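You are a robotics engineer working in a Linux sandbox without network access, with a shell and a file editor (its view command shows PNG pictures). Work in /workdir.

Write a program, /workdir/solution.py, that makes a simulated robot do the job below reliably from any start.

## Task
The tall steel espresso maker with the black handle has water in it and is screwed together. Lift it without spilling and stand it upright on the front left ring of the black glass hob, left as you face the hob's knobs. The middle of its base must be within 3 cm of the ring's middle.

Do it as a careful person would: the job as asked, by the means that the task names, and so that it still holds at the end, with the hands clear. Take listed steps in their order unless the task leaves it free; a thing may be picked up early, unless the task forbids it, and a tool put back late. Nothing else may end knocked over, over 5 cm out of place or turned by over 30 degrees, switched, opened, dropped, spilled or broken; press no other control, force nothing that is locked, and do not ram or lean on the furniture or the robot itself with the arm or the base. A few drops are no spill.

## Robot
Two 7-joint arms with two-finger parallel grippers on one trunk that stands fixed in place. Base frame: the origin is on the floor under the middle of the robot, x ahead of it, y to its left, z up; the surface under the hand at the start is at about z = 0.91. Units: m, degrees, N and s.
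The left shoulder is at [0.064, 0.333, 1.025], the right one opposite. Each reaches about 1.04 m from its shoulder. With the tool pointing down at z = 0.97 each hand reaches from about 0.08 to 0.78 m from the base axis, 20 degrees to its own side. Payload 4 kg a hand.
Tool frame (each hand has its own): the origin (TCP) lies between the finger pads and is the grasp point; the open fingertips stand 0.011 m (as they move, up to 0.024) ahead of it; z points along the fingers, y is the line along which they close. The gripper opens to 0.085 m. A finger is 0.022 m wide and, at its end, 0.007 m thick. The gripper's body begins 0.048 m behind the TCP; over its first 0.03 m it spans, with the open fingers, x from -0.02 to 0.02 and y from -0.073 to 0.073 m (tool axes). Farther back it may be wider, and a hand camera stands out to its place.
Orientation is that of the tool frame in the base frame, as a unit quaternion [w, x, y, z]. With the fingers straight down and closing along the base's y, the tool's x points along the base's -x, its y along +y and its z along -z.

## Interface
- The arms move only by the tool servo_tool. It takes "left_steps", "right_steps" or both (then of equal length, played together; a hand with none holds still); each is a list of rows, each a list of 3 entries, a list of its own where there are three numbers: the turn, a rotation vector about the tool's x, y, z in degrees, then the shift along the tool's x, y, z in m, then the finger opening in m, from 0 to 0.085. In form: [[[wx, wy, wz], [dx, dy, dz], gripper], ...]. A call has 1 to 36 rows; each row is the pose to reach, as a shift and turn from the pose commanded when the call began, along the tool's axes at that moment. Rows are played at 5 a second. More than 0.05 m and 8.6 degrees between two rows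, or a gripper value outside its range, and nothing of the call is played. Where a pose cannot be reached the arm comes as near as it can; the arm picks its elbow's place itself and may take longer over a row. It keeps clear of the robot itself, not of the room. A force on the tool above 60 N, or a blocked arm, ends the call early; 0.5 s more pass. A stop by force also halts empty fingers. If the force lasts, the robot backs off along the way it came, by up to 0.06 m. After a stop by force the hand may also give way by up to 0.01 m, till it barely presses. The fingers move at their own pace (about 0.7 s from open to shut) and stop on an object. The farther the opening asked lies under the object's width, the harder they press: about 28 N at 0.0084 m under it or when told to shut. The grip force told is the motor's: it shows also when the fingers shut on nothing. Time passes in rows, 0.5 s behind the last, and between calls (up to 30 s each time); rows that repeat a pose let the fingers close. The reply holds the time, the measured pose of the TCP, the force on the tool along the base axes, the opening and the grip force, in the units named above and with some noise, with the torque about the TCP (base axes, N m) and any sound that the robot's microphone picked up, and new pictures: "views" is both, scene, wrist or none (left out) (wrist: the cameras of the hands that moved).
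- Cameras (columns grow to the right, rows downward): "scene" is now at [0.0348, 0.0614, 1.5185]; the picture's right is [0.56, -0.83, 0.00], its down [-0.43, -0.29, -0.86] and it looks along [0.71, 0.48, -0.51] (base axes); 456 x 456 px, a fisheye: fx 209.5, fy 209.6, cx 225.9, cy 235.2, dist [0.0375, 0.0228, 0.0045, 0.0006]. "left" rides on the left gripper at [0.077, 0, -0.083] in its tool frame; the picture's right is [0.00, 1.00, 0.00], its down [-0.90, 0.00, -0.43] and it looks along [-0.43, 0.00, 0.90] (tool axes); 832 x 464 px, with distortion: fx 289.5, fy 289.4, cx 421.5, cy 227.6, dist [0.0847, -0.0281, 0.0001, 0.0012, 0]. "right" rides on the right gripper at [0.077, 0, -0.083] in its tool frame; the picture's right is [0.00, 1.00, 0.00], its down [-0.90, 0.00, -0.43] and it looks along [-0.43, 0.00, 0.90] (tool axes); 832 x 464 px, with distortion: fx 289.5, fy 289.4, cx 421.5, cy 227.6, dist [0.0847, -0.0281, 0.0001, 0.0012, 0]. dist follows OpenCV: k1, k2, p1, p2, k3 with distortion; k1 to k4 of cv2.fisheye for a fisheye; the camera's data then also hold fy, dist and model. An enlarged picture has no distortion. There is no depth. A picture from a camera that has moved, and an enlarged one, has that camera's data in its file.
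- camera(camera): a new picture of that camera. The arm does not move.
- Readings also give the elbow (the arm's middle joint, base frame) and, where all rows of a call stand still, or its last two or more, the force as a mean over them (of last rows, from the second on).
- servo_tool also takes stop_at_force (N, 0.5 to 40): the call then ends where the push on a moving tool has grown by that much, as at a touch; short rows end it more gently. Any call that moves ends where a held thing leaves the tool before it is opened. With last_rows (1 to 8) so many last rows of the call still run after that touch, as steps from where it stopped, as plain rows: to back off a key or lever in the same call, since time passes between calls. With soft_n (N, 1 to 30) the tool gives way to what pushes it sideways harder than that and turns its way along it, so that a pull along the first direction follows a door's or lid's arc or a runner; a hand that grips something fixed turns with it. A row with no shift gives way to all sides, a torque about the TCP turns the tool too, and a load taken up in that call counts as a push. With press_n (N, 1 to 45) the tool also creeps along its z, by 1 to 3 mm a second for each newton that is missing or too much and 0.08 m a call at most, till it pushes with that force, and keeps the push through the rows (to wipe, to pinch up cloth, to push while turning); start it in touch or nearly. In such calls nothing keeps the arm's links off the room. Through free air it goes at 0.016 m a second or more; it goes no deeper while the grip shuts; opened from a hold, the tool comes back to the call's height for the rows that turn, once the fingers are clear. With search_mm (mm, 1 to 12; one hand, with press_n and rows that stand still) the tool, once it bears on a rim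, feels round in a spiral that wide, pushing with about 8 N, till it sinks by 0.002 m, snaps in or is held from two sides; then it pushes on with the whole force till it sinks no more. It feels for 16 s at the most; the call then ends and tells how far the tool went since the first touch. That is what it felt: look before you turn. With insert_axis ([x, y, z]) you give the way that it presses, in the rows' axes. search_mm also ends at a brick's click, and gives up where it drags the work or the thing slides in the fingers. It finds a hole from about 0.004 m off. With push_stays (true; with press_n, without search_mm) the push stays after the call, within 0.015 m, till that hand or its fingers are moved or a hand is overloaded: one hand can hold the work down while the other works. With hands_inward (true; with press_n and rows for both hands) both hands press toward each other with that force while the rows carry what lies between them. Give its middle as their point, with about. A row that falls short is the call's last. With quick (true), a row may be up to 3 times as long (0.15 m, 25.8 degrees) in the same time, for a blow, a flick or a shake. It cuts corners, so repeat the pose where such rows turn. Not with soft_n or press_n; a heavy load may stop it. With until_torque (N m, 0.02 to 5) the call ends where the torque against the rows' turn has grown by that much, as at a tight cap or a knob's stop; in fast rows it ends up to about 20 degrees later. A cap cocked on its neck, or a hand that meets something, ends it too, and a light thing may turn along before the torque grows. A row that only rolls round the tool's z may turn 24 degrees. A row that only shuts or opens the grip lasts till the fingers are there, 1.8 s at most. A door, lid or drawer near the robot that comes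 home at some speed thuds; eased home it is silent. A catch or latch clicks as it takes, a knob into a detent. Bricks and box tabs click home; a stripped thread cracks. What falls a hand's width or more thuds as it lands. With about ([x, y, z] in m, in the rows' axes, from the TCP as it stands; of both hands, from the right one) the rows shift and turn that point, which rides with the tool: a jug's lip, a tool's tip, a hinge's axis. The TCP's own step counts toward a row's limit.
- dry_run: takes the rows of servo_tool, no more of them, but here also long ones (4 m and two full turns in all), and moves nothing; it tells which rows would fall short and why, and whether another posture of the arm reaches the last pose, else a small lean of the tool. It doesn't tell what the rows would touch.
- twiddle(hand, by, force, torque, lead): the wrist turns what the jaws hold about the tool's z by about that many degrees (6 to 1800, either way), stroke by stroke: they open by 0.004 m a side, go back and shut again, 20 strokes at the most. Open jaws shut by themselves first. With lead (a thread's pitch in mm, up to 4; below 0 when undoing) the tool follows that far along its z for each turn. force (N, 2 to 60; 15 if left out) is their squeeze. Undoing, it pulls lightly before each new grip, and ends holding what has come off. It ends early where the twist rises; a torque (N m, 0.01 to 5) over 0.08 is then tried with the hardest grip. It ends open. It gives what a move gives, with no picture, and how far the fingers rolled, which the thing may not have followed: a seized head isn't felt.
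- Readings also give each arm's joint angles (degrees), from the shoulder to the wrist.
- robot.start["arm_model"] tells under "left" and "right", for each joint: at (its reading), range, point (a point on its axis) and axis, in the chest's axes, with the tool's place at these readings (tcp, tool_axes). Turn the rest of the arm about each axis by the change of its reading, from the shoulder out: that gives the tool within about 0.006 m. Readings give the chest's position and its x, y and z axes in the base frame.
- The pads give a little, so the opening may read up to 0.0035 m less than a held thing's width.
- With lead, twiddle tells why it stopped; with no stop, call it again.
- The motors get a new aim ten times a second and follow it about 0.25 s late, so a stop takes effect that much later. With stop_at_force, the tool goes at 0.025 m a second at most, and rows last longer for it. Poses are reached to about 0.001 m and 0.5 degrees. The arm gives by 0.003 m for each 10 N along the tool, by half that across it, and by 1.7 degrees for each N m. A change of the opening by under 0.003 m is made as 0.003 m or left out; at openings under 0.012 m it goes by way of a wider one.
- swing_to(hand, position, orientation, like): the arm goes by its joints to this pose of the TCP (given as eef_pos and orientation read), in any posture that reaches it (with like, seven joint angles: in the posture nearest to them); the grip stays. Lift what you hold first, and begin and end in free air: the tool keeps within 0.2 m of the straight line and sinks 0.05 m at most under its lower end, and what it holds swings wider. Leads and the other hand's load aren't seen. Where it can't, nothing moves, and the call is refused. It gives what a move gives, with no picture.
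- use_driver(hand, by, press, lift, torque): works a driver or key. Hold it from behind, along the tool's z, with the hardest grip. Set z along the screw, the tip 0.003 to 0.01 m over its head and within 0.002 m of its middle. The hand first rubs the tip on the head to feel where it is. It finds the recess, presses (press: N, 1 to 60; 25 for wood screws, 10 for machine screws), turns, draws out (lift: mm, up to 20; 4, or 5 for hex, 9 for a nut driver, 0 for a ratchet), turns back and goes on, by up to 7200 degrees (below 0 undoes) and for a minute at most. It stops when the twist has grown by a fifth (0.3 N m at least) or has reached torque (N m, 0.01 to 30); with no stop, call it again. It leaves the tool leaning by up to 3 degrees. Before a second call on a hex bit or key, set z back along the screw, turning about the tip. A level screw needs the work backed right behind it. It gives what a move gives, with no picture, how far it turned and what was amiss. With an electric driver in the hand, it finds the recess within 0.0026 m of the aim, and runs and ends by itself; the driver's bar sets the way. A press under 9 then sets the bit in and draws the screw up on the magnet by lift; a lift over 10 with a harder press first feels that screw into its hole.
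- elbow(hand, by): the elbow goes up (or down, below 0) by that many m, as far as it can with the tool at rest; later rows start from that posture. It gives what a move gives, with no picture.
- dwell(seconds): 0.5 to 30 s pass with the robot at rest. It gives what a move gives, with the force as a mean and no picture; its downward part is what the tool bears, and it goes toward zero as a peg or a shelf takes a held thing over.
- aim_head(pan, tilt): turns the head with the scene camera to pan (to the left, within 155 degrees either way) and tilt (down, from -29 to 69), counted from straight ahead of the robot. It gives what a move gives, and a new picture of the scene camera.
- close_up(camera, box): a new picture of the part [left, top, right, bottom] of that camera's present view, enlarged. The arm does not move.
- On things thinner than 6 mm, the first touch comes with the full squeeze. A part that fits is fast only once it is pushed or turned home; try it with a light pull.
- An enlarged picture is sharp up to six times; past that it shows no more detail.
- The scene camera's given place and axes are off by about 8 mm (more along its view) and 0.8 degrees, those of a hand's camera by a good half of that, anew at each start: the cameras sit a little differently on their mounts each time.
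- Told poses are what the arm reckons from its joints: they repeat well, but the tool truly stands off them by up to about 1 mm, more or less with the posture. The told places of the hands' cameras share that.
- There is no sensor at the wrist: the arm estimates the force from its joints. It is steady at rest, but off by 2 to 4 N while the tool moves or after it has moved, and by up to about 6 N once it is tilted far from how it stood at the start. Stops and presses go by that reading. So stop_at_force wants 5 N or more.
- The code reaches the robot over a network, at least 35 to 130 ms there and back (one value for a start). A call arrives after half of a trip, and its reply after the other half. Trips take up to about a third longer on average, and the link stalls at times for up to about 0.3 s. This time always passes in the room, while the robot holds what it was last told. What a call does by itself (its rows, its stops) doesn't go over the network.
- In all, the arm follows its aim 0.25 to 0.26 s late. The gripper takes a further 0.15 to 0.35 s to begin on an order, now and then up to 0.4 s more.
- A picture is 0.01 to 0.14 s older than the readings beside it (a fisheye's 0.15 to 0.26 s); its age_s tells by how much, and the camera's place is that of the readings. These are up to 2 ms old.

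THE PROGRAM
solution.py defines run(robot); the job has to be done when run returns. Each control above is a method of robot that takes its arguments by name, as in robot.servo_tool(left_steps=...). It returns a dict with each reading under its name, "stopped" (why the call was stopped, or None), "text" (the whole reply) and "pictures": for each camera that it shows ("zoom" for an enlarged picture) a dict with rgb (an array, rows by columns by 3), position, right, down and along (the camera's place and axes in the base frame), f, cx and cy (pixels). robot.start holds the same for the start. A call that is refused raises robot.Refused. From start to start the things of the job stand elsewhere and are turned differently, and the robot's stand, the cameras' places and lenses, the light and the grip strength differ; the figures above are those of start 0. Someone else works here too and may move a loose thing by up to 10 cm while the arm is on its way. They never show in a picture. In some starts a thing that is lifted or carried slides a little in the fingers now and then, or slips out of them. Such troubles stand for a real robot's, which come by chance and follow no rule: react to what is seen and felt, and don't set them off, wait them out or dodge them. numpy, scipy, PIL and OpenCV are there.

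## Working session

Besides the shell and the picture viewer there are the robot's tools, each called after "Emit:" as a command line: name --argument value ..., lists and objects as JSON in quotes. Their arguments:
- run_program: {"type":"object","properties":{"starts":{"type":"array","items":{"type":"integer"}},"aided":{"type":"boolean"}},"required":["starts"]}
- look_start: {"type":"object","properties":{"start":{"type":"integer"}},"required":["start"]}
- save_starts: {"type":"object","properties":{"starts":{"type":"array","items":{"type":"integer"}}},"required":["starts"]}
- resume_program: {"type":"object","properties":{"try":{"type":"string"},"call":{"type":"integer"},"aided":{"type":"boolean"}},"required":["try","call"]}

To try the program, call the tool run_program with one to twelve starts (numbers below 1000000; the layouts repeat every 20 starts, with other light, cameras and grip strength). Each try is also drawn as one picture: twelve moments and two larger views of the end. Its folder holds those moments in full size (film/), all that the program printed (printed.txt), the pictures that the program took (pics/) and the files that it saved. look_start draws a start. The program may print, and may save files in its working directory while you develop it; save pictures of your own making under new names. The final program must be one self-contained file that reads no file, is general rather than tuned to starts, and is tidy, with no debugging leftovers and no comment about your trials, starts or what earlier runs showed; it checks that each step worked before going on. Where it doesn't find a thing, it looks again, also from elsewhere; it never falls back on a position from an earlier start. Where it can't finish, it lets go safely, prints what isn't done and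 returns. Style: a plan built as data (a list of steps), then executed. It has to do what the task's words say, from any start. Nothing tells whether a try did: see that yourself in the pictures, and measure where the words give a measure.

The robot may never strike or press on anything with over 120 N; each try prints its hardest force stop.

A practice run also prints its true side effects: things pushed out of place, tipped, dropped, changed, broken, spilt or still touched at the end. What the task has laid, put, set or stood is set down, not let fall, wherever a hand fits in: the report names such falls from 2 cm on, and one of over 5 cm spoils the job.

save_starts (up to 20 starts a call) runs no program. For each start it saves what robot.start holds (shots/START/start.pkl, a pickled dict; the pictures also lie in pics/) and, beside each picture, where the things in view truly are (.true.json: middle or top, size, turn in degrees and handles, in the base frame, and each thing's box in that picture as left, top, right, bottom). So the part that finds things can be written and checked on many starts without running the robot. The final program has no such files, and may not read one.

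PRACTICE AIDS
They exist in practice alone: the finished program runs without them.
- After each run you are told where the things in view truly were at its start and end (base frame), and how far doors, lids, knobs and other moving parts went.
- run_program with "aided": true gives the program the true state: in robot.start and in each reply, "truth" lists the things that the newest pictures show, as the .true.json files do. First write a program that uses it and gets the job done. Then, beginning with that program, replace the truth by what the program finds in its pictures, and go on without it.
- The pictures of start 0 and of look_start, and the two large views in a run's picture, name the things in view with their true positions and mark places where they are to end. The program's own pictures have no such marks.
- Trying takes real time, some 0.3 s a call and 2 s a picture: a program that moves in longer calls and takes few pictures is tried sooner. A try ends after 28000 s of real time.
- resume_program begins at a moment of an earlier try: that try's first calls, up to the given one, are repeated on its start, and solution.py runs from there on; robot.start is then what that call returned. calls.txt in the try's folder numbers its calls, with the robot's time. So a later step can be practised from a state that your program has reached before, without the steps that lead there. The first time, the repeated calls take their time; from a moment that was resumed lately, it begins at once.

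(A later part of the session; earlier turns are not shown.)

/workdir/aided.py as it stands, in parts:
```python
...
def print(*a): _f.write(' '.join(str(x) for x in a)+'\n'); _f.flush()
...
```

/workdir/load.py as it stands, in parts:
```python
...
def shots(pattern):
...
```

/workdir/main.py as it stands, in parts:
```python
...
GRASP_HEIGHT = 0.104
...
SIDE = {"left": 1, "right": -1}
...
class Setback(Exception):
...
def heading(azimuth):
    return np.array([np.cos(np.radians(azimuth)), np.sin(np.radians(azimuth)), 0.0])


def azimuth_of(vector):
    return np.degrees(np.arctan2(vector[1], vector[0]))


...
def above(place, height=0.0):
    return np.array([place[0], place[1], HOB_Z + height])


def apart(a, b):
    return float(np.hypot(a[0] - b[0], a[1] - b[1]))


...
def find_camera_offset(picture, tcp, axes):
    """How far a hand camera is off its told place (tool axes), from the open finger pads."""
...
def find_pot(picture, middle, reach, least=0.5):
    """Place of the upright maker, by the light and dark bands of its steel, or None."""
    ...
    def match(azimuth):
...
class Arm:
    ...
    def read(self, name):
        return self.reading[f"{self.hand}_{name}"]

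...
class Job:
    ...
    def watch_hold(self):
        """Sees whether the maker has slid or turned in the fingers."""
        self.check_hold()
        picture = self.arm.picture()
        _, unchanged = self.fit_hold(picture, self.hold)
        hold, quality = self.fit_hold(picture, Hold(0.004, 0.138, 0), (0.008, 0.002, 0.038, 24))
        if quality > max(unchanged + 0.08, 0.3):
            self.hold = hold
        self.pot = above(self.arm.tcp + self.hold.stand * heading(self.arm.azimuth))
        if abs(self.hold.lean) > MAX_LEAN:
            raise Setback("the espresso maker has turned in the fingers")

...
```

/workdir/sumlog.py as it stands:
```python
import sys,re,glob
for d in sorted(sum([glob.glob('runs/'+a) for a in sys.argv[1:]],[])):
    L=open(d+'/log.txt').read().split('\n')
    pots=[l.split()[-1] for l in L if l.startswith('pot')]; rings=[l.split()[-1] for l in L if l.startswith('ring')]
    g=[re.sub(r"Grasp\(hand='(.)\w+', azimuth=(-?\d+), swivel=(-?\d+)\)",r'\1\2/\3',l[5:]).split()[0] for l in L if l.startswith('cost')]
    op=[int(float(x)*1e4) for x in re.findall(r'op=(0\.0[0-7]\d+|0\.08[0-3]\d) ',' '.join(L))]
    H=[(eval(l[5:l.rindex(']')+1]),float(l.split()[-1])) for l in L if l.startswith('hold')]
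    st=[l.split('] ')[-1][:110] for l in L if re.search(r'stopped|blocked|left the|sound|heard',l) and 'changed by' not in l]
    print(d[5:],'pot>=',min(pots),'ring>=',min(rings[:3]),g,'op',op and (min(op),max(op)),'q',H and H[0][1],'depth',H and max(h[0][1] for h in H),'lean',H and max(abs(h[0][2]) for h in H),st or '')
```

Emit:
run_program --starts '[200,201,203,205,208,209,210,212,214,216,217,218]'

```text
start 200: the program ran to its end; ended at 77 s after 36 calls; force stops 0; side effects: none; picture: runs/013_start200/film.png
truly, at the start (base frame, m): espresso maker boiler middle [0.911, 0.026, 0.946], turned -94.0 degrees; front left ring top [0.745, 0.155, 0.912], turned -90.0 degrees; oven mode dial middle [0.325, 0.12, 0.802], turned to 0.0 degrees (shut 0.0, open 270.0); espresso cup middle [0.645, 0.43, 0.938], turned 150.0 degrees; oven temperature dial middle [0.325, -0.22, 0.802], turned to 0.0 degrees (shut 0.0, open 260.0); espresso cup middle [0.75, 0.42, 0.938], turned 110.0 degrees
truly, at the end (base frame, m): espresso maker boiler middle [0.75, 0.155, 0.946], turned -94.0 degrees; front left ring top [0.745, 0.155, 0.912], turned -90.0 degrees; espresso maker lid middle [0.75, 0.147, 1.08], turned to -0.0 degrees (shut 0.0, open 108.0); espresso maker top middle [0.75, 0.146, 1.024], turned -94.0 degrees; trivet middle [0.7, -0.54, 0.919], turned -90.0 degrees; espresso cup middle [0.645, 0.43, 0.938], turned 150.0 degrees; espresso cup middle [0.75, 0.42, 0.938], turned 110.0 degrees; spoon middle [0.71, -0.68, 0.919], turned -5.0 degrees; swing-top jar lid middle [0.973, 0.3, 1.019], turned to 192.0 degrees (shut 0.0, open 192.0); teaspoon middle [0.73, 0.525, 0.917], turned 5.0 degrees; sponge middle [0.66, -0.78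, 0.926]; sugar bowl lid middle [0.885, 0.495, 0.986], turned -90.0 degrees
truly, parts that move: oven mode dial turns from 0 (shut) to 270 (open) degrees: 0 at the start, 0 to 0 on the way, 0 at the end; oven temperature dial turns from 0 (shut) to 260 (open) degrees: 0 at the start, 0 to 0 on the way, 0 at the end; top cutlery unit drawer slides from 0 (shut) to 475 (open) mm: 0 at the start, 0 to 0 on the way, 0 at the end; espresso maker lid turns from 0 (shut) to 108 (open) degrees: -0 at the start, -0 to -0 on the way, -0 at the end; swing-top jar lid turns from 0 (shut) to 192 (open) degrees: 192 at the start, 192 to 192 on the way, 192 at the end; swing-top jar clasp turns from 0 (shut) to 75 (open) degrees: 33 at the start, 33 to 33 on the way, 33 at the end; rear left ring knob turns from 0 (shut) to 285 (open) degrees: 0 at the start, 0 to 0 on the way, 0 at the end; timer dial turns from 0 (shut) to 300 (open) degrees: 0 at the start, 0 to 0 on the way, 0 at the end
The espresso maker stands on the front left ring, 3 mm off its middle.

start 201: the program ran to its end; ended at 76 s after 37 calls; force stops 0; side effects: none; picture: runs/013_start201/film.png
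truly, at the start (base frame, m): espresso maker boiler middle [0.872, -0.171, 0.946], turned -94.0 degrees; front left ring top [0.745, 0.105, 0.912], turned -90.0 degrees; oven temperature dial middle [0.325, -0.27, 0.802], turned to 0.0 degrees (shut 0.0, open 260.0); oven mode dial middle [0.325, 0.07, 0.802], turned to 0.0 degrees (shut 0.0, open 270.0); espresso cup middle [0.645, 0.38, 0.938], turned 150.0 degrees; espresso cup middle [0.75, 0.37, 0.938], turned 110.0 degrees
truly, at the end (base frame, m): espresso maker boiler middle [0.748, 0.105, 0.946], turned -94.0 degrees; front left ring top [0.745, 0.105, 0.912], turned -90.0 degrees; espresso maker lid middle [0.747, 0.098, 1.08], turned to -0.0 degrees (shut 0.0, open 108.0); espresso maker top middle [0.747, 0.097, 1.024], turned -94.0 degrees; espresso cup middle [0.645, 0.38, 0.938], turned 150.0 degrees; espresso cup middle [0.75, 0.37, 0.938], turned 110.0 degrees; saucer middle [0.68, 0.56, 0.918], turned -90.0 degrees; teaspoon middle [0.73, 0.475, 0.917], turned 5.0 degrees; sugar bowl lid middle [0.885, 0.445, 0.986], turned -90.0 degrees; swing-top jar lid middle [0.934, 0.104, 1.019], turned to 192.0 degrees (shut 0.0, open 192.0); sugar bowl middle [0.885, 0.445, 0.942], turned -90.0 degrees; saucer middle [0.7, 0.7, 0.918], turned -90.0 degrees; mug middle [0.86, 0.59, 0.957], turned -140.0 degrees; top cutlery unit drawer middle [0.54, 0.502, 0.78], slid to 0.0 (shut 0.0, open 0.475)
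truly, parts that move: oven temperature dial turns from 0 (shut) to 260 (open) degrees: 0 at the start, 0 to 0 on the way, 0 at the end; oven mode dial turns from 0 (shut) to 270 (open) degrees: 0 at the start, 0 to 0 on the way, 0 at the end; top cutlery unit drawer slides from 0 (shut) to 475 (open) mm: 0 at the start, 0 to 0 on the way, 0 at the end; espresso maker lid turns from 0 (shut) to 108 (open) degrees: -0 at the start, -0 to -0 on the way, -0 at the end; swing-top jar lid turns from 0 (shut) to 192 (open) degrees: 192 at the start, 192 to 192 on the way, 192 at the end; swing-top jar clasp turns from 0 (shut) to 75 (open) degrees: 33 at the start, 33 to 33 on the way, 33 at the end; timer start key slides from 0 (shut) to 2 (open) mm: -0 at the start, -0 to -0 on the way, -0 at the end; timer dial turns from 0 (shut) to 300 (open) degrees: 0 at the start, 0 to 0 on the way, 0 at the end
The espresso maker stands on the front left ring, 2 mm off its middle.

start 203: the program ran to its end; ended at 79 s after 39 calls; force stops 0; side effects: none; picture: runs/013_start203/film.png
truly, at the start (base frame, m): espresso maker boiler middle [0.911, -0.207, 0.946], turned -94.0 degrees; front left ring top [0.745, 0.155, 0.912], turned -90.0 degrees; oven temperature dial middle [0.325, -0.22, 0.802], turned to 0.0 degrees (shut 0.0, open 260.0); oven mode dial middle [0.325, 0.12, 0.802], turned to 0.0 degrees (shut 0.0, open 270.0)
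truly, at the end (base frame, m): espresso maker boiler middle [0.745, 0.153, 0.946], turned -89.0 degrees; front left ring top [0.745, 0.155, 0.912], turned -90.0 degrees; espresso maker lid middle [0.745, 0.146, 1.08], turned to -0.0 degrees (shut 0.0, open 108.0); espresso maker top middle [0.745, 0.144, 1.024], turned -89.0 degrees; espresso cup middle [0.75, 0.42, 0.938], turned 110.0 degrees; teaspoon middle [0.73, 0.525, 0.917], turned 5.0 degrees; saucer middle [0.68, 0.61, 0.918], turned -90.0 degrees; sugar bowl lid middle [0.885, 0.495, 0.986], turned -90.0 degrees; sugar bowl middle [0.885, 0.495, 0.942], turned -90.0 degrees; top cutlery unit drawer middle [0.54, 0.552, 0.78], slid to 0.0 (shut 0.0, open 0.475); mug middle [0.86, 0.64, 0.957], turned -140.0 degrees; saucer middle [0.7, 0.75, 0.918], turned -90.0 degrees; swing-top jar lid middle [0.973, 0.068, 1.019], turned to 192.0 degrees (shut 0.0, open 192.0)
truly, parts that move: oven temperature dial turns from 0 (shut) to 260 (open) degrees: 0 at the start, 0 to 0 on the way, 0 at the end; oven mode dial turns from 0 (shut) to 270 (open) degrees: 0 at the start, 0 to 0 on the way, 0 at the end; top cutlery unit drawer slides from 0 (shut) to 475 (open) mm: 0 at the start, 0 to 0 on the way, 0 at the end; espresso maker lid turns from 0 (shut) to 108 (open) degrees: -0 at the start, -0 to -0 on the way, -0 at the end; swing-top jar lid turns from 0 (shut) to 192 (open) degrees: 192 at the start, 192 to 192 on the way, 192 at the end; swing-top jar clasp turns from 0 (shut) to 75 (open) degrees: 33 at the start, 33 to 33 on the way, 33 at the end; timer start key slides from 0 (shut) to 2 (open) mm: -0 at the start, -0 to -0 on the way, -0 at the end; rear right ring knob turns from 0 (shut) to 285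 (open) degrees: 0 at the start, 0 to 0 on the way, 0 at the end
The espresso maker stands on the front left ring, 1 mm off its middle.

start 205: the program ran to its end; ended at 78 s after 39 calls; force stops 0; side effects: none; picture: runs/013_start205/film.png
truly, at the start (base frame, m): espresso maker boiler middle [0.911, -0.221, 0.946], turned -94.0 degrees; front left ring top [0.745, 0.155, 0.912], turned -90.0 degrees; oven temperature dial middle [0.325, -0.22, 0.802], turned to 0.0 degrees (shut 0.0, open 260.0); oven mode dial middle [0.325, 0.12, 0.802], turned to 0.0 degrees (shut 0.0, open 270.0); espresso cup middle [0.645, 0.43, 0.938], turned 150.0 degrees; espresso cup middle [0.75, 0.42, 0.938], turned 110.0 degrees
truly, at the end (base frame, m): espresso maker boiler middle [0.749, 0.158, 0.946], turned -84.0 degrees; front left ring top [0.745, 0.155, 0.912], turned -90.0 degrees; espresso maker lid middle [0.749, 0.15, 1.08], turned to -0.0 degrees (shut 0.0, open 108.0); espresso maker top middle [0.75, 0.149, 1.024], turned -84.0 degrees; espresso cup middle [0.645, 0.43, 0.938], turned 150.0 degrees; espresso cup middle [0.75, 0.42, 0.938], turned 110.0 degrees; teaspoon middle [0.73, 0.525, 0.917], turned 5.0 degrees; saucer middle [0.68, 0.61, 0.918], turned -90.0 degrees; sugar bowl lid middle [0.885, 0.495, 0.986], turned -90.0 degrees; sugar bowl middle [0.885, 0.495, 0.942], turned -90.0 degrees; top cutlery unit drawer middle [0.54, 0.552, 0.78], slid to 0.0 (shut 0.0, open 0.475); mug middle [0.86, 0.64, 0.957], turned -140.0 degrees; saucer middle [0.7, 0.75, 0.918], turned -90.0 degrees; swing-top jar lid middle [0.973, 0.053, 1.019], turned to 192.0 degrees (shut 0.0, open 192.0)
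truly, parts that move: oven temperature dial turns from 0 (shut) to 260 (open) degrees: 0 at the start, 0 to 0 on the way, 0 at the end; oven mode dial turns from 0 (shut) to 270 (open) degrees: 0 at the start, 0 to 0 on the way, 0 at the end; top cutlery unit drawer slides from 0 (shut) to 475 (open) mm: 0 at the start, 0 to 0 on the way, 0 at the end; espresso maker lid turns from 0 (shut) to 108 (open) degrees: -0 at the start, -0 to -0 on the way, -0 at the end; swing-top jar lid turns from 0 (shut) to 192 (open) degrees: 192 at the start, 192 to 192 on the way, 192 at the end; swing-top jar clasp turns from 0 (shut) to 75 (open) degrees: 33 at the start, 33 to 33 on the way, 33 at the end; timer start key slides from 0 (shut) to 2 (open) mm: -0 at the start, -0 to -0 on the way, -0 at the end; rear right ring knob turns from 0 (shut) to 285 (open) degrees: 0 at the start, 0 to 0 on the way, 0 at the end
The espresso maker stands on the front left ring, 4 mm off its middle.

start 208: the program ran to its end; ended at 80 s after 40 calls; force stops 0; side effects: none; picture: runs/013_start208/film.png
truly, at the start (base frame, m): espresso maker boiler middle [0.911, -0.113, 0.946], turned -94.0 degrees; front left ring top [0.745, 0.205, 0.912], turned -90.0 degrees; oven temperature dial middle [0.325, -0.17, 0.802], turned to 0.0 degrees (shut 0.0, open 260.0); oven mode dial middle [0.325, 0.17, 0.802], turned to 0.0 degrees (shut 0.0, open 270.0); espresso cup middle [0.645, 0.48, 0.938], turned 150.0 degrees
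truly, at the end (base frame, m): espresso maker boiler middle [0.745, 0.208, 0.946], turned -89.0 degrees; front left ring top [0.745, 0.205, 0.912], turned -90.0 degrees; espresso maker lid middle [0.745, 0.2, 1.08], turned to -0.0 degrees (shut 0.0, open 108.0); espresso maker top middle [0.745, 0.199, 1.024], turned -89.0 degrees; espresso cup middle [0.645, 0.48, 0.938], turned 150.0 degrees; espresso cup middle [0.75, 0.47, 0.938], turned 110.0 degrees; teaspoon middle [0.73, 0.575, 0.917], turned 5.0 degrees; saucer middle [0.68, 0.66, 0.918], turned -90.0 degrees; sugar bowl lid middle [0.885, 0.545, 0.986], turned -90.0 degrees; sugar bowl middle [0.885, 0.545, 0.942], turned -90.0 degrees; swing-top jar lid middle [0.973, 0.161, 1.019], turned to 192.0 degrees (shut 0.0, open 192.0); top cutlery unit drawer middle [0.54, 0.602, 0.78], slid to 0.0 (shut 0.0, open 0.475)
truly, parts that move: oven temperature dial turns from 0 (shut) to 260 (open) degrees: 0 at the start, 0 to 0 on the way, 0 at the end; oven mode dial turns from 0 (shut) to 270 (open) degrees: 0 at the start, 0 to 0 on the way, 0 at the end; top cutlery unit drawer slides from 0 (shut) to 475 (open) mm: 0 at the start, 0 to 0 on the way, 0 at the end; espresso maker lid turns from 0 (shut) to 108 (open) degrees: -0 at the start, -0 to -0 on the way, -0 at the end; swing-top jar lid turns from 0 (shut) to 192 (open) degrees: 192 at the start, 192 to 192 on the way, 192 at the end; swing-top jar clasp turns from 0 (shut) to 75 (open) degrees: 33 at the start, 33 to 33 on the way, 33 at the end; timer start key slides from 0 (shut) to 2 (open) mm: -0 at the start, -0 to -0 on the way, -0 at the end; timer dial turns from 0 (shut) to 300 (open) degrees: 0 at the start, 0 to 0 on the way, 0 at the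 end
The espresso maker stands on the front left ring, 3 mm off its middle.

start 209: the program ran to its end; ended at 82 s after 41 calls; force stops 0; side effects: none; picture: runs/013_start209/film.png
truly, at the start (base frame, m): espresso maker boiler middle [0.861, -0.306, 0.946], turned -94.0 degrees; front left ring top [0.695, 0.155, 0.912], turned -90.0 degrees; oven mode dial middle [0.275, 0.12, 0.802], turned to 0.0 degrees (shut 0.0, open 270.0); espresso cup middle [0.595, 0.43, 0.938], turned 150.0 degrees; cloth cupboard drawer middle [0.489, -0.731, 0.779], slid to 0.0 (shut 0.0, open 0.475); trivet middle [0.65, -0.54, 0.919], turned -90.0 degrees; sponge middle [0.61, -0.78, 0.926]; espresso cup middle [0.7, 0.42, 0.938], turned 110.0 degrees; spoon middle [0.66, -0.68, 0.919], turned -5.0 degrees
truly, at the end (base frame, m): espresso maker boiler middle [0.696, 0.156, 0.946], turned -69.0 degrees; front left ring top [0.695, 0.155, 0.912], turned -90.0 degrees; espresso maker lid middle [0.699, 0.149, 1.08], turned to -0.0 degrees (shut 0.0, open 108.0); espresso maker top middle [0.699, 0.148, 1.024], turned -69.0 degrees; espresso cup middle [0.595, 0.43, 0.938], turned 150.0 degrees; espresso cup middle [0.7, 0.42, 0.938], turned 110.0 degrees; teaspoon middle [0.68, 0.525, 0.917], turned 5.0 degrees; saucer middle [0.63, 0.61, 0.918], turned -90.0 degrees; sugar bowl lid middle [0.835, 0.495, 0.986], turned -90.0 degrees; sugar bowl middle [0.835, 0.495, 0.942], turned -90.0 degrees; mug middle [0.81, 0.64, 0.957], turned -140.0 degrees; saucer middle [0.65, 0.75, 0.918], turned -90.0 degrees; top cutlery unit drawer middle [0.49, 0.552, 0.78], slid to 0.0 (shut 0.0, open 0.475)
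truly, parts that move: oven mode dial turns from 0 (shut) to 270 (open) degrees: 0 at the start, 0 to 0 on the way, 0 at the end; cloth cupboard drawer slides from 0 (shut) to 475 (open) mm: 0 at the start, 0 to 0 on the way, 0 at the end; top cutlery unit drawer slides from 0 (shut) to 475 (open) mm: 0 at the start, 0 to 0 on the way, 0 at the end; espresso maker lid turns from 0 (shut) to 108 (open) degrees: -0 at the start, -0 to -0 on the way, -0 at the end; swing-top jar lid turns from 0 (shut) to 192 (open) degrees: 192 at the start, 192 to 192 on the way, 192 at the end; swing-top jar clasp turns from 0 (shut) to 75 (open) degrees: 33 at the start, 33 to 33 on the way, 33 at the end; rear right ring knob turns from 0 (shut) to 285 (open) degrees: 0 at the start, 0 to 0 on the way, 0 at the end; timer start key slides from 0 (shut) to 2 (open) mm: -0 at the start, -0 to -0 on the way, -0 at the end
The espresso maker stands on the front left ring, 0 mm off its middle.

start 210: the program ran to its end; ended at 80 s after 39 calls; force stops 0; side effects: none; picture: runs/013_start210/film.png
truly, at the start (base frame, m): espresso maker boiler middle [0.861, -0.216, 0.946], turned -94.0 degrees; front left ring top [0.695, 0.155, 0.912], turned -90.0 degrees; oven temperature dial middle [0.275, -0.22, 0.802], turned to 0.0 degrees (shut 0.0, open 260.0); oven mode dial middle [0.275, 0.12, 0.802], turned to 0.0 degrees (shut 0.0, open 270.0); espresso cup middle [0.595, 0.43, 0.938], turned 150.0 degrees
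truly, at the end (base frame, m): espresso maker boiler middle [0.698, 0.157, 0.946], turned -74.0 degrees; front left ring top [0.695, 0.155, 0.912], turned -90.0 degrees; espresso maker lid middle [0.701, 0.15, 1.08], turned to -0.0 degrees (shut 0.0, open 108.0); espresso maker top middle [0.701, 0.149, 1.024], turned -74.0 degrees; espresso cup middle [0.595, 0.43, 0.938], turned 150.0 degrees; espresso cup middle [0.7, 0.42, 0.938], turned 110.0 degrees; teaspoon middle [0.68, 0.525, 0.917], turned 5.0 degrees; saucer middle [0.63, 0.61, 0.918], turned -90.0 degrees; sugar bowl lid middle [0.835, 0.495, 0.986], turned -90.0 degrees; sugar bowl middle [0.835, 0.495, 0.942], turned -90.0 degrees; mug middle [0.81, 0.64, 0.957], turned -140.0 degrees; saucer middle [0.65, 0.75, 0.918], turned -90.0 degrees; top cutlery unit drawer middle [0.49, 0.552, 0.78], slid to 0.0 (shut 0.0, open 0.475); swing-top jar lid middle [0.923, 0.058, 1.019], turned to 192.0 degrees (shut 0.0, open 192.0)
truly, parts that move: oven temperature dial turns from 0 (shut) to 260 (open) degrees: 0 at the start, 0 to 0 on the way, 0 at the end; oven mode dial turns from 0 (shut) to 270 (open) degrees: 0 at the start, 0 to 0 on the way, 0 at the end; top cutlery unit drawer slides from 0 (shut) to 475 (open) mm: 0 at the start, 0 to 0 on the way, 0 at the end; espresso maker lid turns from 0 (shut) to 108 (open) degrees: -0 at the start, -0 to -0 on the way, -0 at the end; swing-top jar lid turns from 0 (shut) to 192 (open) degrees: 192 at the start, 192 to 192 on the way, 192 at the end; swing-top jar clasp turns from 0 (shut) to 75 (open) degrees: 33 at the start, 33 to 33 on the way, 33 at the end; timer start key slides from 0 (shut) to 2 (open) mm: -0 at the start, -0 to -0 on the way,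 -0 at the end; timer dial turns from 0 (shut) to 300 (open) degrees: 0 at the start, 0 to 0 on the way, 0 at the end
The espresso maker stands on the front left ring, 3 mm off its middle.

start 212: the program ran to its end; ended at 77 s after 38 calls; force stops 0; side effects: none; picture: runs/013_start212/film.png
truly, at the start (base frame, m): espresso maker boiler middle [0.911, -0.07, 0.946], turned -94.0 degrees; front left ring top [0.745, 0.105, 0.912], turned -90.0 degrees; oven temperature dial middle [0.325, -0.27, 0.802], turned to 0.0 degrees (shut 0.0, open 260.0); oven mode dial middle [0.325, 0.07, 0.802], turned to 0.0 degrees (shut 0.0, open 270.0); espresso cup middle [0.645, 0.38, 0.938], turned 150.0 degrees
truly, at the end (base frame, m): espresso maker boiler middle [0.738, 0.1, 0.946], turned -89.0 degrees; front left ring top [0.745, 0.105, 0.912], turned -90.0 degrees; espresso maker lid middle [0.738, 0.092, 1.08], turned to -0.0 degrees (shut 0.0, open 108.0); espresso maker top middle [0.738, 0.091, 1.024], turned -89.0 degrees; espresso cup middle [0.645, 0.38, 0.938], turned 150.0 degrees; espresso cup middle [0.75, 0.37, 0.938], turned 110.0 degrees; saucer middle [0.68, 0.56, 0.918], turned -90.0 degrees; teaspoon middle [0.73, 0.475, 0.917], turned 5.0 degrees; sugar bowl lid middle [0.885, 0.445, 0.986], turned -90.0 degrees; sugar bowl middle [0.885, 0.445, 0.942], turned -90.0 degrees; saucer middle [0.7, 0.7, 0.918], turned -90.0 degrees; mug middle [0.86, 0.59, 0.957], turned -140.0 degrees; top cutlery unit drawer middle [0.54, 0.502, 0.78], slid to 0.0 (shut 0.0, open 0.475); swing-top jar lid middle [0.973, 0.205, 1.019], turned to 192.0 degrees (shut 0.0, open 192.0)
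truly, parts that move: oven temperature dial turns from 0 (shut) to 260 (open) degrees: 0 at the start, 0 to 0 on the way, 0 at the end; oven mode dial turns from 0 (shut) to 270 (open) degrees: 0 at the start, 0 to 0 on the way, 0 at the end; top cutlery unit drawer slides from 0 (shut) to 475 (open) mm: 0 at the start, 0 to 0 on the way, 0 at the end; espresso maker lid turns from 0 (shut) to 108 (open) degrees: -0 at the start, -0 to -0 on the way, -0 at the end; swing-top jar clasp turns from 0 (shut) to 75 (open) degrees: 33 at the start, 33 to 33 on the way, 33 at the end; swing-top jar lid turns from 0 (shut) to 192 (open) degrees: 192 at the start, 192 to 192 on the way, 192 at the end; timer dial turns from 0 (shut) to 300 (open) degrees: 0 at the start, 0 to 0 on the way, 0 at the end; timer start key slides from 0 (shut) to 2 (open) mm: -0 at the start, -0 to -0 on the way, -0 at the end
The espresso maker stands on the front left ring, 8 mm off its middle.

start 214: the program ran to its end; ended at 79 s after 41 calls; force stops 0; side effects: none; picture: runs/013_start214/film.png
truly, at the start (base frame, m): espresso maker boiler middle [0.861, -0.265, 0.946], turned -94.0 degrees; front left ring top [0.695, 0.155, 0.912], turned -90.0 degrees; oven mode dial middle [0.275, 0.12, 0.802], turned to 0.0 degrees (shut 0.0, open 270.0); oven temperature dial middle [0.275, -0.22, 0.802], turned to 0.0 degrees (shut 0.0, open 260.0); espresso cup middle [0.595, 0.43, 0.938], turned 150.0 degrees; espresso cup middle [0.7, 0.42, 0.938], turned 110.0 degrees
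truly, at the end (base frame, m): espresso maker boiler middle [0.694, 0.159, 0.946], turned -74.0 degrees; front left ring top [0.695, 0.155, 0.912], turned -90.0 degrees; espresso maker lid middle [0.696, 0.152, 1.08], turned to -0.0 degrees (shut 0.0, open 108.0); espresso maker top middle [0.696, 0.151, 1.024], turned -74.0 degrees; espresso cup middle [0.595, 0.43, 0.938], turned 150.0 degrees; espresso cup middle [0.7, 0.42, 0.938], turned 110.0 degrees; teaspoon middle [0.68, 0.525, 0.917], turned 5.0 degrees; saucer middle [0.63, 0.61, 0.918], turned -90.0 degrees; sugar bowl lid middle [0.835, 0.495, 0.986], turned -90.0 degrees; sugar bowl middle [0.835, 0.495, 0.942], turned -90.0 degrees; mug middle [0.81, 0.64, 0.957], turned -140.0 degrees; saucer middle [0.65, 0.75, 0.918], turned -90.0 degrees; top cutlery unit drawer middle [0.49, 0.552, 0.78], slid to 0.0 (shut 0.0, open 0.475)
truly, parts that move: oven mode dial turns from 0 (shut) to 270 (open) degrees: 0 at the start, 0 to 0 on the way, 0 at the end; oven temperature dial turns from 0 (shut) to 260 (open) degrees: 0 at the start, 0 to 0 on the way, 0 at the end; top cutlery unit drawer slides from 0 (shut) to 475 (open) mm: 0 at the start, 0 to 0 on the way, 0 at the end; espresso maker lid turns from 0 (shut) to 108 (open) degrees: -0 at the start, -0 to -0 on the way, -0 at the end; swing-top jar lid turns from 0 (shut) to 192 (open) degrees: 192 at the start, 192 to 192 on the way, 192 at the end; swing-top jar clasp turns from 0 (shut) to 75 (open) degrees: 33 at the start, 33 to 33 on the way, 33 at the end; timer start key slides from 0 (shut) to 2 (open) mm: -0 at the start, -0 to -0 on the way, -0 at the end; rear right ring knob turns from 0 (shut) to 285 (open) degrees: 0 at the start,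 0 to 0 on the way, 0 at the end
The espresso maker stands on the front left ring, 4 mm off its middle.

start 216: the program ran to its end; ended at 80 s after 41 calls; force stops 0; side effects: none; picture: runs/013_start216/film.png
truly, at the start (base frame, m): espresso maker boiler middle [0.861, -0.273, 0.946], turned -94.0 degrees; front left ring top [0.695, 0.155, 0.912], turned -90.0 degrees; oven temperature dial middle [0.275, -0.22, 0.802], turned to 0.0 degrees (shut 0.0, open 260.0); oven mode dial middle [0.275, 0.12, 0.802], turned to 0.0 degrees (shut 0.0, open 270.0)
truly, at the end (base frame, m): espresso maker boiler middle [0.696, 0.152, 0.946], turned -69.0 degrees; front left ring top [0.695, 0.155, 0.912], turned -90.0 degrees; espresso maker lid middle [0.698, 0.145, 1.08], turned to -0.0 degrees (shut 0.0, open 108.0); espresso maker top middle [0.699, 0.144, 1.024], turned -69.0 degrees; espresso cup middle [0.595, 0.43, 0.938], turned 150.0 degrees; espresso cup middle [0.7, 0.42, 0.938], turned 110.0 degrees; teaspoon middle [0.68, 0.525, 0.917], turned 5.0 degrees; saucer middle [0.63, 0.61, 0.918], turned -90.0 degrees; sugar bowl lid middle [0.835, 0.495, 0.986], turned -90.0 degrees; sugar bowl middle [0.835, 0.495, 0.942], turned -90.0 degrees; mug middle [0.81, 0.64, 0.957], turned -140.0 degrees; saucer middle [0.65, 0.75, 0.918], turned -90.0 degrees; top cutlery unit drawer middle [0.49, 0.552, 0.78], slid to 0.0 (shut 0.0, open 0.475)
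truly, parts that move: oven temperature dial turns from 0 (shut) to 260 (open) degrees: 0 at the start, 0 to 0 on the way, 0 at the end; oven mode dial turns from 0 (shut) to 270 (open) degrees: 0 at the start, 0 to 0 on the way, 0 at the end; top cutlery unit drawer slides from 0 (shut) to 475 (open) mm: 0 at the start, 0 to 0 on the way, 0 at the end; espresso maker lid turns from 0 (shut) to 108 (open) degrees: -0 at the start, -0 to -0 on the way, -0 at the end; swing-top jar lid turns from 0 (shut) to 192 (open) degrees: 192 at the start, 192 to 192 on the way, 192 at the end; swing-top jar clasp turns from 0 (shut) to 75 (open) degrees: 33 at the start, 33 to 33 on the way, 33 at the end; timer start key slides from 0 (shut) to 2 (open) mm: -0 at the start, -0 to -0 on the way, -0 at the end; rear right ring knob turns from 0 (shut) to 285 (open) degrees: 0 at the start, 0 to 0 on the way, 0 at the end
The espresso maker stands on the front left ring, 3 mm off its middle.

start 217: the program ran to its end; ended at 71 s after 37 calls; force stops 0; side effects: none; picture: runs/013_start217/film.png
truly, at the start (base frame, m): espresso maker boiler middle [0.748, -0.121, 0.946], turned -94.0 degrees; front left ring top [0.695, 0.155, 0.912], turned -90.0 degrees; espresso cup middle [0.595, 0.43, 0.938], turned 150.0 degrees; oven temperature dial middle [0.275, -0.22, 0.802], turned to 0.0 degrees (shut 0.0, open 260.0); oven mode dial middle [0.275, 0.12, 0.802], turned to 0.0 degrees (shut 0.0, open 270.0); espresso maker lid middle [0.747, -0.129, 1.08], turned to -0.0 degrees (shut 0.0, open 108.0); espresso cup middle [0.7, 0.42, 0.938], turned 110.0 degrees; espresso maker top middle [0.747, -0.13, 1.024], turned -94.0 degrees; swing-top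 jar lid middle [0.81, 0.154, 1.019], turned to 192.0 degrees (shut 0.0, open 192.0)
truly, at the end (base frame, m): espresso maker boiler middle [0.695, 0.154, 0.946], turned -94.0 degrees; front left ring top [0.695, 0.155, 0.912], turned -90.0 degrees; espresso maker lid middle [0.695, 0.146, 1.08], turned to -0.0 degrees (shut 0.0, open 108.0); espresso maker top middle [0.695, 0.145, 1.024], turned -94.0 degrees; trivet middle [0.65, -0.54, 0.919], turned -90.0 degrees; espresso cup middle [0.595, 0.43, 0.938], turned 150.0 degrees; swing-top jar lid middle [0.81, 0.154, 1.019], turned to 192.0 degrees (shut 0.0, open 192.0); espresso cup middle [0.7, 0.42, 0.938], turned 110.0 degrees; spoon middle [0.66, -0.68, 0.919], turned -5.0 degrees; teaspoon middle [0.68, 0.525, 0.917], turned 5.0 degrees; swing-top coffee jar middle [0.846, 0.047, 0.977], turned -71.0 degrees; sugar bowl lid middle [0.835, 0.495, 0.986], turned -90.0 degrees; sponge middle [0.61, -0.78, 0.926]; swing-top jar clasp middle [0.868, -0.019, 1.005], turned to 33.0 degrees (shut 0.0, open 75.0); sugar bowl middle [0.835, 0.495, 0.942], turned -90.0 degrees
truly, parts that move: oven temperature dial turns from 0 (shut) to 260 (open) degrees: 0 at the start, 0 to 0 on the way, 0 at the end; oven mode dial turns from 0 (shut) to 270 (open) degrees: 0 at the start, 0 to 0 on the way, 0 at the end; espresso maker lid turns from 0 (shut) to 108 (open) degrees: -0 at the start, -0 to -0 on the way, -0 at the end; swing-top jar lid turns from 0 (shut) to 192 (open) degrees: 192 at the start, 192 to 192 on the way, 192 at the end; top cutlery unit drawer slides from 0 (shut) to 475 (open) mm: 0 at the start, 0 to 0 on the way, 0 at the end; swing-top jar clasp turns from 0 (shut) to 75 (open) degrees: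 33 at the start, 33 to 33 on the way, 33 at the end; timer start key slides from 0 (shut) to 2 (open) mm: -0 at the start, -0 to -0 on the way, -0 at the end; timer dial turns from 0 (shut) to 300 (open) degrees: 0 at the start, 0 to 0 on the way, 0 at the end
The espresso maker stands on the front left ring, 2 mm off its middle.

start 218: the program ran to its end; ended at 73 s after 36 calls; force stops 0; side effects: none; picture: runs/013_start218/film.png
truly, at the start (base frame, m): espresso maker boiler middle [0.861, -0.007, 0.946], turned -94.0 degrees; front left ring top [0.695, 0.205, 0.912], turned -90.0 degrees; oven temperature dial middle [0.275, -0.17, 0.802], turned to 0.0 degrees (shut 0.0, open 260.0); oven mode dial middle [0.275, 0.17, 0.802], turned to 0.0 degrees (shut 0.0, open 270.0); espresso cup middle [0.595, 0.48, 0.938], turned 150.0 degrees; trivet middle [0.65, -0.49, 0.919], turned -90.0 degrees; espresso maker lid middle [0.86, -0.015, 1.08], turned to -0.0 degrees (shut 0.0, open 108.0); espresso maker top middle [0.86, -0.016, 1.024], turned -94.0 degrees
truly, at the end (base frame, m): espresso maker boiler middle [0.7, 0.204, 0.946], turned -105.0 degrees; front left ring top [0.695, 0.205, 0.912], turned -90.0 degrees; espresso maker lid middle [0.698, 0.197, 1.08], turned to -0.0 degrees (shut 0.0, open 108.0); espresso maker top middle [0.698, 0.196, 1.024], turned -105.0 degrees; trivet middle [0.65, -0.49, 0.919], turned -90.0 degrees; espresso cup middle [0.595, 0.48, 0.938], turned 150.0 degrees; espresso cup middle [0.7, 0.47, 0.938], turned 110.0 degrees; spoon middle [0.66, -0.63, 0.919], turned -5.0 degrees; sponge middle [0.61, -0.73, 0.926]; swing-top jar lid middle [0.923, 0.268, 1.019], turned to 192.0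 degrees (shut 0.0, open 192.0); teaspoon middle [0.68, 0.575, 0.917], turned 5.0 degrees; sugar bowl lid middle [0.835, 0.545, 0.986], turned -90.0 degrees; milk pan middle [0.86, -0.72, 0.959], turned -80.0 degrees; sugar bowl middle [0.835, 0.545, 0.942], turned -90.0 degrees
truly, parts that move: oven temperature dial turns from 0 (shut) to 260 (open) degrees: 0 at the start, 0 to 0 on the way, 0 at the end; oven mode dial turns from 0 (shut) to 270 (open) degrees: 0 at the start, 0 to 0 on the way, 0 at the end; espresso maker lid turns from 0 (shut) to 108 (open) degrees: -0 at the start, -0 to -0 on the way, -0 at the end; swing-top jar lid turns from 0 (shut) to 192 (open) degrees: 192 at the start, 192 to 192 on the way, 192 at the end; swing-top jar clasp turns from 0 (shut) to 75 (open) degrees: 33 at the start, 33 to 33 on the way, 33 at the end; timer dial turns from 0 (shut) to 300 (open) degrees: 0 at the start, 0 to 0 on the way, 0 at the end; timer start key slides from 0 (shut) to 2 (open) mm: -0 at the start, -0 to -0 on the way, -0 at the end; rear left ring knob turns from 0 (shut) to 285 (open) degrees: 0 at the start, 0 to 0 on the way, 0 at the end
The espresso maker stands on the front left ring, 4 mm off its middle.
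```

```bash
cd /workdir && python3 sumlog.py '013*'; cp main.py main_v3.py
```

```text
013_start200 pot>= 0.77 ring>= 0.88 ['l-25/40'] op (756, 756) q 0.64 depth 0.1042 lean 0.9 
013_start201 pot>= 0.82 ring>= 0.82 ['r-15/0'] op (743, 743) q 0.58 depth 0.106 lean 0.6 
013_start203 pot>= 0.78 ring>= 0.89 ['r-15/20'] op (743, 743) q 0.57 depth 0.107 lean 0.9 
013_start205 pot>= 0.78 ring>= 0.90 ['r-20/20'] op (751, 751) q 0.58 depth 0.105 lean 1.2 
013_start208 pot>= 0.85 ring>= 0.87 ['r-10/30'] op (752, 752) q 0.52 depth 0.1066 lean 1.2 
013_start209 pot>= 0.60 ring>= 0.92 ['r-35/0'] op (749, 749) q 0.53 depth 0.1056 lean 0.6 
013_start210 pot>= 0.72 ring>= 0.92 ['r-30/0'] op (752, 752) q 0.65 depth 0.1056 lean 0.9 
013_start212 pot>= 0.80 ring>= 0.86 ['r-5/40'] op (756, 780) q 0.51 depth 0.131 lean 8.1 
013_start214 pot>= 0.74 ring>= 0.92 ['r-30/0'] op (752, 752) q 0.67 depth 0.105 lean 0.6 
013_start216 pot>= 0.70 ring>= 0.90 ['r-35/0'] op (748, 748) q 0.62 depth 0.105 lean 1.2 
013_start217 pot>= 0.81 ring>= 0.92 ['l-35/0'] op (749, 749) q 0.71 depth 0.105 lean 0.6 
013_start218 pot>= 0.80 ring>= 0.77 ['l-25/30'] op (755, 755) q 0.6 depth 0.1074 lean 1.2 
```

```bash
cd /workdir && python3 - <<'E'
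s=open('main.py').read()
a='''            self.hold = hold
'''
assert s.count(a)==1
s=s.replace(a,a+'''            print(f"The espresso maker has shifted in the fingers: {100 * (hold.depth - GRASP_HEIGHT):.1f} cm down, "
                  f"leaning by {abs(hold.lean):.0f} degrees.")
''')
open('main.py','w').write(s)
E
cat > mkfinal.py <<'E'
import re
L=[l for l in open('main.py').read().split('\n') if not re.match(r'\s*note\(',l)]
open('solution.py','w').write('\n'.join(L))
E
python3 mkfinal.py; python3 -m py_compile solution.py; python3 -m pyflakes solution.py 2>&1 | head; awk 'length>120{print FILENAME": "FNR": "length}' solution.py; grep -n 'note' solution.py; sed -n '1,66p' solution.py; sed -n '/^class Job/,$p' solution.py
```

```text
python3.13: No module named pyflakes
545:    def note_obstacles(self, picture):
559:            self.note_obstacles(picture)
581:        self.note_obstacles(picture)
"""Lift the espresso maker and stand it on the front left ring of the hob.

The head camera finds the maker, the rings and what else stands on the hob. One hand,
guided by its own camera, takes the maker round its body from the side, carries it
upright a little above the glass and sets it down. Lengths are in m, angles in degrees.
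"""
from collections import namedtuple

import cv2
import numpy as np
from scipy.optimize import least_squares
from scipy.spatial.transform import Rotation

UP = np.array([0.0, 0.0, 1.0])
HOB_Z = 0.912
HOB_AREA = ([0.79, -0.05], [0.27, 0.50])        # middle and half size of the part searched
RING_RADIUS = 0.111
BODY_WIDTH = 0.075
FOOT_RADIUS = 0.053
RIM_HEIGHT = 0.171
POT_RADIUS = 0.075                              # with its handle

OPEN, SHUT = 0.085, 0.0
PITCH = 8                                       # the fingers point this far below level
GRASP_HEIGHT = 0.104
LIFT = 0.04
VIEW_HEIGHT = 0.28                              # the hands swing and look from here, above all on the hob
MAX_LEAN = 13
TOLERANCE = 0.018
ATTEMPTS = 8

SIDE = {"left": 1, "right": -1}
SHOULDER = {hand: np.array([0.064, 0.333 * side, 1.025]) for hand, side in SIDE.items()}
UPPER_ARM, FOREARM, HAND_LENGTH = 0.421, 0.314, 0.31
HAND_RADIUS = 0.075
EASY_LOAD = 33.3                                # N m at the shoulder, maker included

Grasp = namedtuple("Grasp", "hand azimuth swivel")
Posture = namedtuple("Posture", "elbow reach load bend twist")
Obstacle = namedtuple("Obstacle", "place radius")
Step = namedtuple("Step", "name action arguments", defaults=[()])


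class Hold(namedtuple("Hold", "ahead depth lean")):
    """How the maker sits in the fingers: its axis ahead of the TCP, its foot under it, its lean forwards."""

    @property
    def stand(self):
        """How far ahead of the TCP it comes to stand: set down, it rights itself between fingers and foot."""
        return self.ahead - 0.5 * self.depth * np.sin(np.radians(self.lean))

    @property
    def hang(self):
        """How far its lowest edge is under the TCP."""
        return self.depth * np.cos(np.radians(self.lean)) + FOOT_RADIUS * abs(np.sin(np.radians(self.lean)))


FIRM_HOLD = Hold(0.004, GRASP_HEIGHT, 0.0)


class Setback(Exception):
    """A step did not have the result that it should."""


# Geometry

class Job:
    """What is known of the scene, and the steps that work on it."""

    def __init__(self, robot):
        self.robot = robot
        self.arms = {hand: Arm(robot, hand) for hand in SIDE}
        self.pot = self.handle = self.ring = self.grasp = None
        self.obstacles = []
        self.hold = FIRM_HOLD

    @property
    def arm(self):
        return self.arms[self.grasp.hand]

    def raise_hands(self):
        for hand, arm in self.arms.items():
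            arm.move(above(arm.tcp + [0, 0.05 * SIDE[hand], 0], VIEW_HEIGHT))

    def park_hands(self):
        for arm in self.arms.values():
            arm.park()

    def head_picture(self, pan, tilt):
        """An enlarged picture of the hob."""
        wide = self.robot.aim_head(pan=pan, tilt=tilt)["pictures"]["scene"]
        x, y = project(wide, above(HOB_AREA[0], 0.02))
        box = [int(x) - 100, int(y) - 80, int(x) + 100, int(y) + 70]
        return self.robot.close_up(camera="scene", box=box)["pictures"]["zoom"]

    def viewpoints(self):
        """Pictures of the whole hob, each from another place."""
        yield self.head_picture(0, 35)
        for hand, arm in self.arms.items():
            arm.swing(above([0.5, 0.1 * SIDE[hand] - 0.05], VIEW_HEIGHT), 0)
            picture = arm.picture()
            arm.park()
            yield picture
        yield self.head_picture(-10, 45)

    def survey(self):
        ring = None
        for picture in self.viewpoints():
            self.pot = find_pot(picture, *HOB_AREA, least=0.58)
            ring = find_front_left_ring(picture) if ring is None else ring
            if self.pot is not None and ring is not None:
                self.ring = ring
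                self.handle = find_handle(picture, self.pot)
                self.obstacles = find_obstacles(picture, ring)
                self.grasp = best_grasp(self.pot, self.handle, self.obstacles)
                return
        raise Setback("no upright espresso maker is seen" if self.pot is None else "the ring is not seen")

    def measure_ring(self):
        """Looks at the ring from close by; what the head saw is corrected by the difference."""
        hand, view = self.grasp.hand, (0.19, VIEW_HEIGHT)
        azimuth = easy_azimuth(hand, self.ring, [view], azimuth_of(self.ring - SHOULDER[hand]))
        self.arm.swing(station(self.ring, azimuth, *view), azimuth)
        ring = find_ring(self.arm.picture(), self.ring, 0.08)
        if ring is None:
            raise Setback("the hand's camera does not show the ring")
        error, self.ring = ring - self.ring, ring
        self.pot = self.pot + error
        self.obstacles = [Obstacle(place + error, radius) for place, radius in self.obstacles]

    def note_obstacles(self, picture):
        for seen in find_obstacles(picture, self.ring):
            if all(apart(seen.place, place) > 0.06 for place in [self.pot, *(o.place for o in self.obstacles)]):
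                self.obstacles.append(seen)

    def face_pot(self):
        """Looks down at the maker along the way in, till that way suits what is seen."""
        for _ in range(4):
            hand, azimuth, swivel = self.grasp
            self.arm.swing(station(self.pot, azimuth, 0.2, VIEW_HEIGHT), azimuth, swivel)
            picture = self.arm.picture()
            expected, self.pot = self.pot, find_pot(picture, self.pot, 0.15)
            if self.pot is None:
                raise Setback("the hand's camera does not show the espresso maker")
            self.note_obstacles(picture)
            handle = find_handle(picture, self.pot)
            if abs(wrapped(handle - self.handle)) > 25:
                self.handle = handle
            scene = (self.pot, self.handle, self.obstacles)
            best = best_grasp(*scene)
            if grasp_cost(self.grasp, *scene) > grasp_cost(best, *scene) + 5:
                if best.hand != hand:
                    self.arm.park()
                self.grasp = best
            elif apart(expected, self.pot) < 0.04:
                return
        raise Setback("no way in to the espresso maker holds")

    def approach(self, back, height):
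        azimuth = self.grasp.azimuth
        self.arm.move(station(self.pot, azimuth, back, height), azimuth, step=0.02)
        picture = self.arm.picture()
        pot = find_pot(picture, self.pot, 0.03)
        if pot is None or apart(pot, self.pot) > 0.015:
            raise Setback("the espresso maker is no longer where it was")
        self.pot = pot
        self.note_obstacles(picture)

    def fit_hold(self, picture, *where):
        return fit_hold(picture, self.arm.tcp, self.arm.azimuth, self.handle - self.grasp.azimuth, *where)

    def enclose(self):
        azimuth = self.grasp.azimuth
        self.arm.move(station(self.pot, azimuth), azimuth, step=0.01)
        picture = self.arm.picture()
        _, quality = self.fit_hold(picture, FIRM_HOLD)
        if quality < 0.3 and find_pot(picture, self.pot, 0.12) is not None:
            raise Setback("the espresso maker is not between the fingers")

    def check_hold(self):
        if abs(self.arm.read("opening") - BODY_WIDTH) > 0.005:
            raise Setback("the fingers do not hold the espresso maker squarely round its body")

    def grip(self):
        self.arm.set_grip(SHUT)
        self.hold = FIRM_HOLD
        self.check_hold()

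    def watch_hold(self):
        """Sees whether the maker has slid or turned in the fingers."""
        self.check_hold()
        picture = self.arm.picture()
        _, unchanged = self.fit_hold(picture, self.hold)
        hold, quality = self.fit_hold(picture, Hold(0.004, 0.138, 0), (0.008, 0.002, 0.038, 24))
        if quality > max(unchanged + 0.08, 0.3):
            self.hold = hold
            print(f"The espresso maker has shifted in the fingers: {100 * (hold.depth - GRASP_HEIGHT):.1f} cm down, "
                  f"leaning by {abs(hold.lean):.0f} degrees.")
        self.pot = above(self.arm.tcp + self.hold.stand * heading(self.arm.azimuth))
        if abs(self.hold.lean) > MAX_LEAN:
            raise Setback("the espresso maker has turned in the fingers")

    def lift(self):
        """Brings the maker's foot to LIFT above the glass, nearer to the shoulder if it is too heavy here."""
        arm = self.arm
        ordered, nearer = arm.tcp[2], np.zeros(3)
        for _ in range(10):
            self.watch_hold()
            height = HOB_Z + self.hold.hang + LIFT
            if arm.tcp[2] > height - 0.008:
                return
            stopped = arm.glide(nearer + (height - ordered) * UP, step=0.006)
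            ordered = arm.tcp[2] if stopped else height
            nearer = 0.03 * heading(azimuth_of(SHOULDER[arm.hand] - arm.tcp)) * (arm.tcp[2] <= height - 0.008)
        arm.glide((arm.tcp[2] - ordered) * UP, step=0.006)
        raise Setback("the espresso maker does not come up")

    def carry_to(self, place, azimuth):
        self.arm.move(station(place, azimuth, self.hold.stand, self.hold.hang + LIFT), azimuth, step=0.016)
        self.lift()
        self.arm.raise_elbow()

    def carry(self):
        for place, azimuth in carry_path(self.grasp, self.pot, self.ring, self.obstacles):
            self.carry_to(place, azimuth)
        if apart(self.pot, self.ring) > 0.006:
            self.carry_to(self.ring, self.arm.azimuth)

    def set_down(self):
        """Goes down till the hob bears the maker; a touch that comes early has to come twice."""
        arm = self.arm
        for _ in range(2):
            stopped = arm.glide((HOB_Z + GRASP_HEIGHT - 0.008 - arm.tcp[2]) * UP, step=0.002, stop_at_force=9)
            if arm.tcp[2] < HOB_Z + self.hold.hang + 0.004:
                return
        if not stopped:
            raise Setback("the espresso maker does not come down on the hob")

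    def let_go(self):
        """Opens the fingers and brings them under the flared rim, which is wider than they open."""
        arm = self.arm
        arm.set_grip(OPEN)
        if arm.read("opening") < OPEN - 0.003:
            raise Setback("the fingers did not open")
        for _ in range(2):
            if arm.tcp[2] > HOB_Z + GRASP_HEIGHT + 0.012:
                arm.glide((HOB_Z + GRASP_HEIGHT - arm.tcp[2]) * UP, step=0.004, stop_at_force=15)

    def withdraw(self):
        arm = self.arm
        if arm.is_low():
            arm.move(arm.tcp - 0.09 * heading(arm.azimuth), step=0.015)
            arm.move(above(arm.tcp - 0.07 * heading(arm.azimuth), VIEW_HEIGHT))

    def verify(self):
        picture = self.arm.picture()
        pot, ring = find_pot(picture, self.ring, 0.12), find_ring(picture, self.ring, 0.02)
        if pot is None:
            raise Setback("the espresso maker is not seen upright on the ring")
        miss = apart(pot, self.ring if ring is None else ring)
        if miss > TOLERANCE:
            raise Setback(f"the espresso maker stands {100 * miss:.1f} cm off the ring's middle")
        print(f"The espresso maker stands on the front left ring, {1000 * miss:.0f} mm off its middle.")

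    def back_off(self):
        """Sets down what is held and gets clear; empty fingers open only when they are away."""
        if self.grasp is None:
            return
        if self.arm.grip == SHUT and self.arm.read("opening") > 0.004:
            self.set_down()
            self.let_go()
        self.withdraw()
        if self.arm.grip == SHUT:
            self.arm.set_grip(OPEN)


PREPARATION = [Step("raise the hands", Job.raise_hands)]
PLAN = [
    Step("clear the view", Job.park_hands),
    Step("survey the hob", Job.survey),
    Step("measure the ring", Job.measure_ring),
    Step("face the espresso maker", Job.face_pot),
    Step("come down", Job.approach, (0.18, GRASP_HEIGHT + 0.03)),
    *(Step("come closer", Job.approach, (back, GRASP_HEIGHT)) for back in (0.13, 0.09, 0.05)),
    Step("reach round the body", Job.enclose),
    Step("grip", Job.grip),
    Step("lift", Job.lift),
    Step("carry to the ring", Job.carry),
    Step("set down", Job.set_down),
    Step("let go", Job.let_go),
    Step("withdraw", Job.withdraw),
    Step("check the result", Job.verify),
]
RECOVERY = [Step("back off", Job.back_off)]


def execute(job, steps):
    """Runs the steps in order; tells whether all of them worked."""
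    for step in steps:
        try:
            step.action(job, *step.arguments)
        except (Setback, job.robot.Refused) as trouble:
            print(f"Step '{step.name}' failed: {trouble}")
            return False
    return True


def run(robot):
    job = Job(robot)
    execute(job, PREPARATION)
    for _ in range(ATTEMPTS):
        if execute(job, PLAN):
            return
        execute(job, RECOVERY)
    print("Not done: the espresso maker does not stand on the front left ring.")
```

```bash
cd /workdir && cat > t15.py <<'E'
import pickle,glob,cv2,sys,numpy as np
from multiprocessing import Pool
Q=[]
def note(*a): Q.append(a)
exec(open('main.py').read())
def job(d):
    rng=np.random.default_rng(1)
    D=pickle.load(open(d+'/shots.pkl','rb')); off={}; res=[]; k=0
    for n,s in enumerate(D):
        if s['cam'] not in SIDE: continue
        h=s['cam']; st=s['state']; p=dict(s['pic']); p['rgb']=cv2.imdecode(p['rgb'],1)
        tcp=np.array(st[h+'_eef_pos']); ax=Rotation.from_quat(np.roll(st[h+'_orientation'],-1)).as_matrix()
        if s['step'] in('measure the ring','face the espresso maker'):
            o,q=find_camera_offset(p,tcp,ax)
            if q>off.get(h,(0,0))[1]: off[h]=(o,q)
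        if s['step'] not in('come down','come closer') or k>3: continue
        p['position']=p['position']+ax@off[h][0]
        back=(0.18,0.13,0.09,0.05)[k]; k+=1
        pot=above(tcp+back*heading(azimuth_of(ax[:,2])))
        find_pot(p,pot,0.03); q=Q[-1][2]; f=[]
        for a in rng.uniform(0,360,4):
            e=pot+rng.uniform(0.04,0.1)*heading(a); find_pot(p,e,0.03); f.append(Q[-1][2] if apart(Q[-1][1],e)<0.015 else 0)
        res.append((back,q,max(f)))
    return res
ds=sorted(sum([glob.glob('runs/'+a) for a in sys.argv[1:]],[]))
with Pool(2) as P: R=np.array(sum(P.map(job,ds),[]))
for b in (0.18,0.13,0.09,0.05):
    r=R[R[:,0]==b]; print(b,len(r),'true',np.sort(r[:,1])[:5].round(2),np.median(r[:,1]).round(2),'false',np.sort(r[:,2])[-5:].round(2))
E
OMP_NUM_THREADS=1 python3 t15.py '008*' '009*' '013*'; grep -h -A3 'zoom' runs/008*/log.txt runs/009*/log.txt runs/013*/log.txt | grep '^pot' | awk '{print $NF}' | sort | head -5 | tr '\n' ' '
```

```text
0.18 29 true [0.6  0.72 0.74 0.75 0.77] 0.86 false [0.21 0.21 0.23 0.24 0.25]
0.13 29 true [0.6  0.73 0.74 0.75 0.75] 0.83 false [0.16 0.19 0.21 0.26 0.28]
0.09 29 true [0.7  0.73 0.76 0.76 0.76] 0.86 false [0.22 0.22 0.24 0.25 0.26]
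0.05 29 true [0.63 0.65 0.66 0.66 0.72] 0.78 false [0.19 0.19 0.2  0.21 0.22]
0.68 0.79 0.81 0.82 0.83 
```

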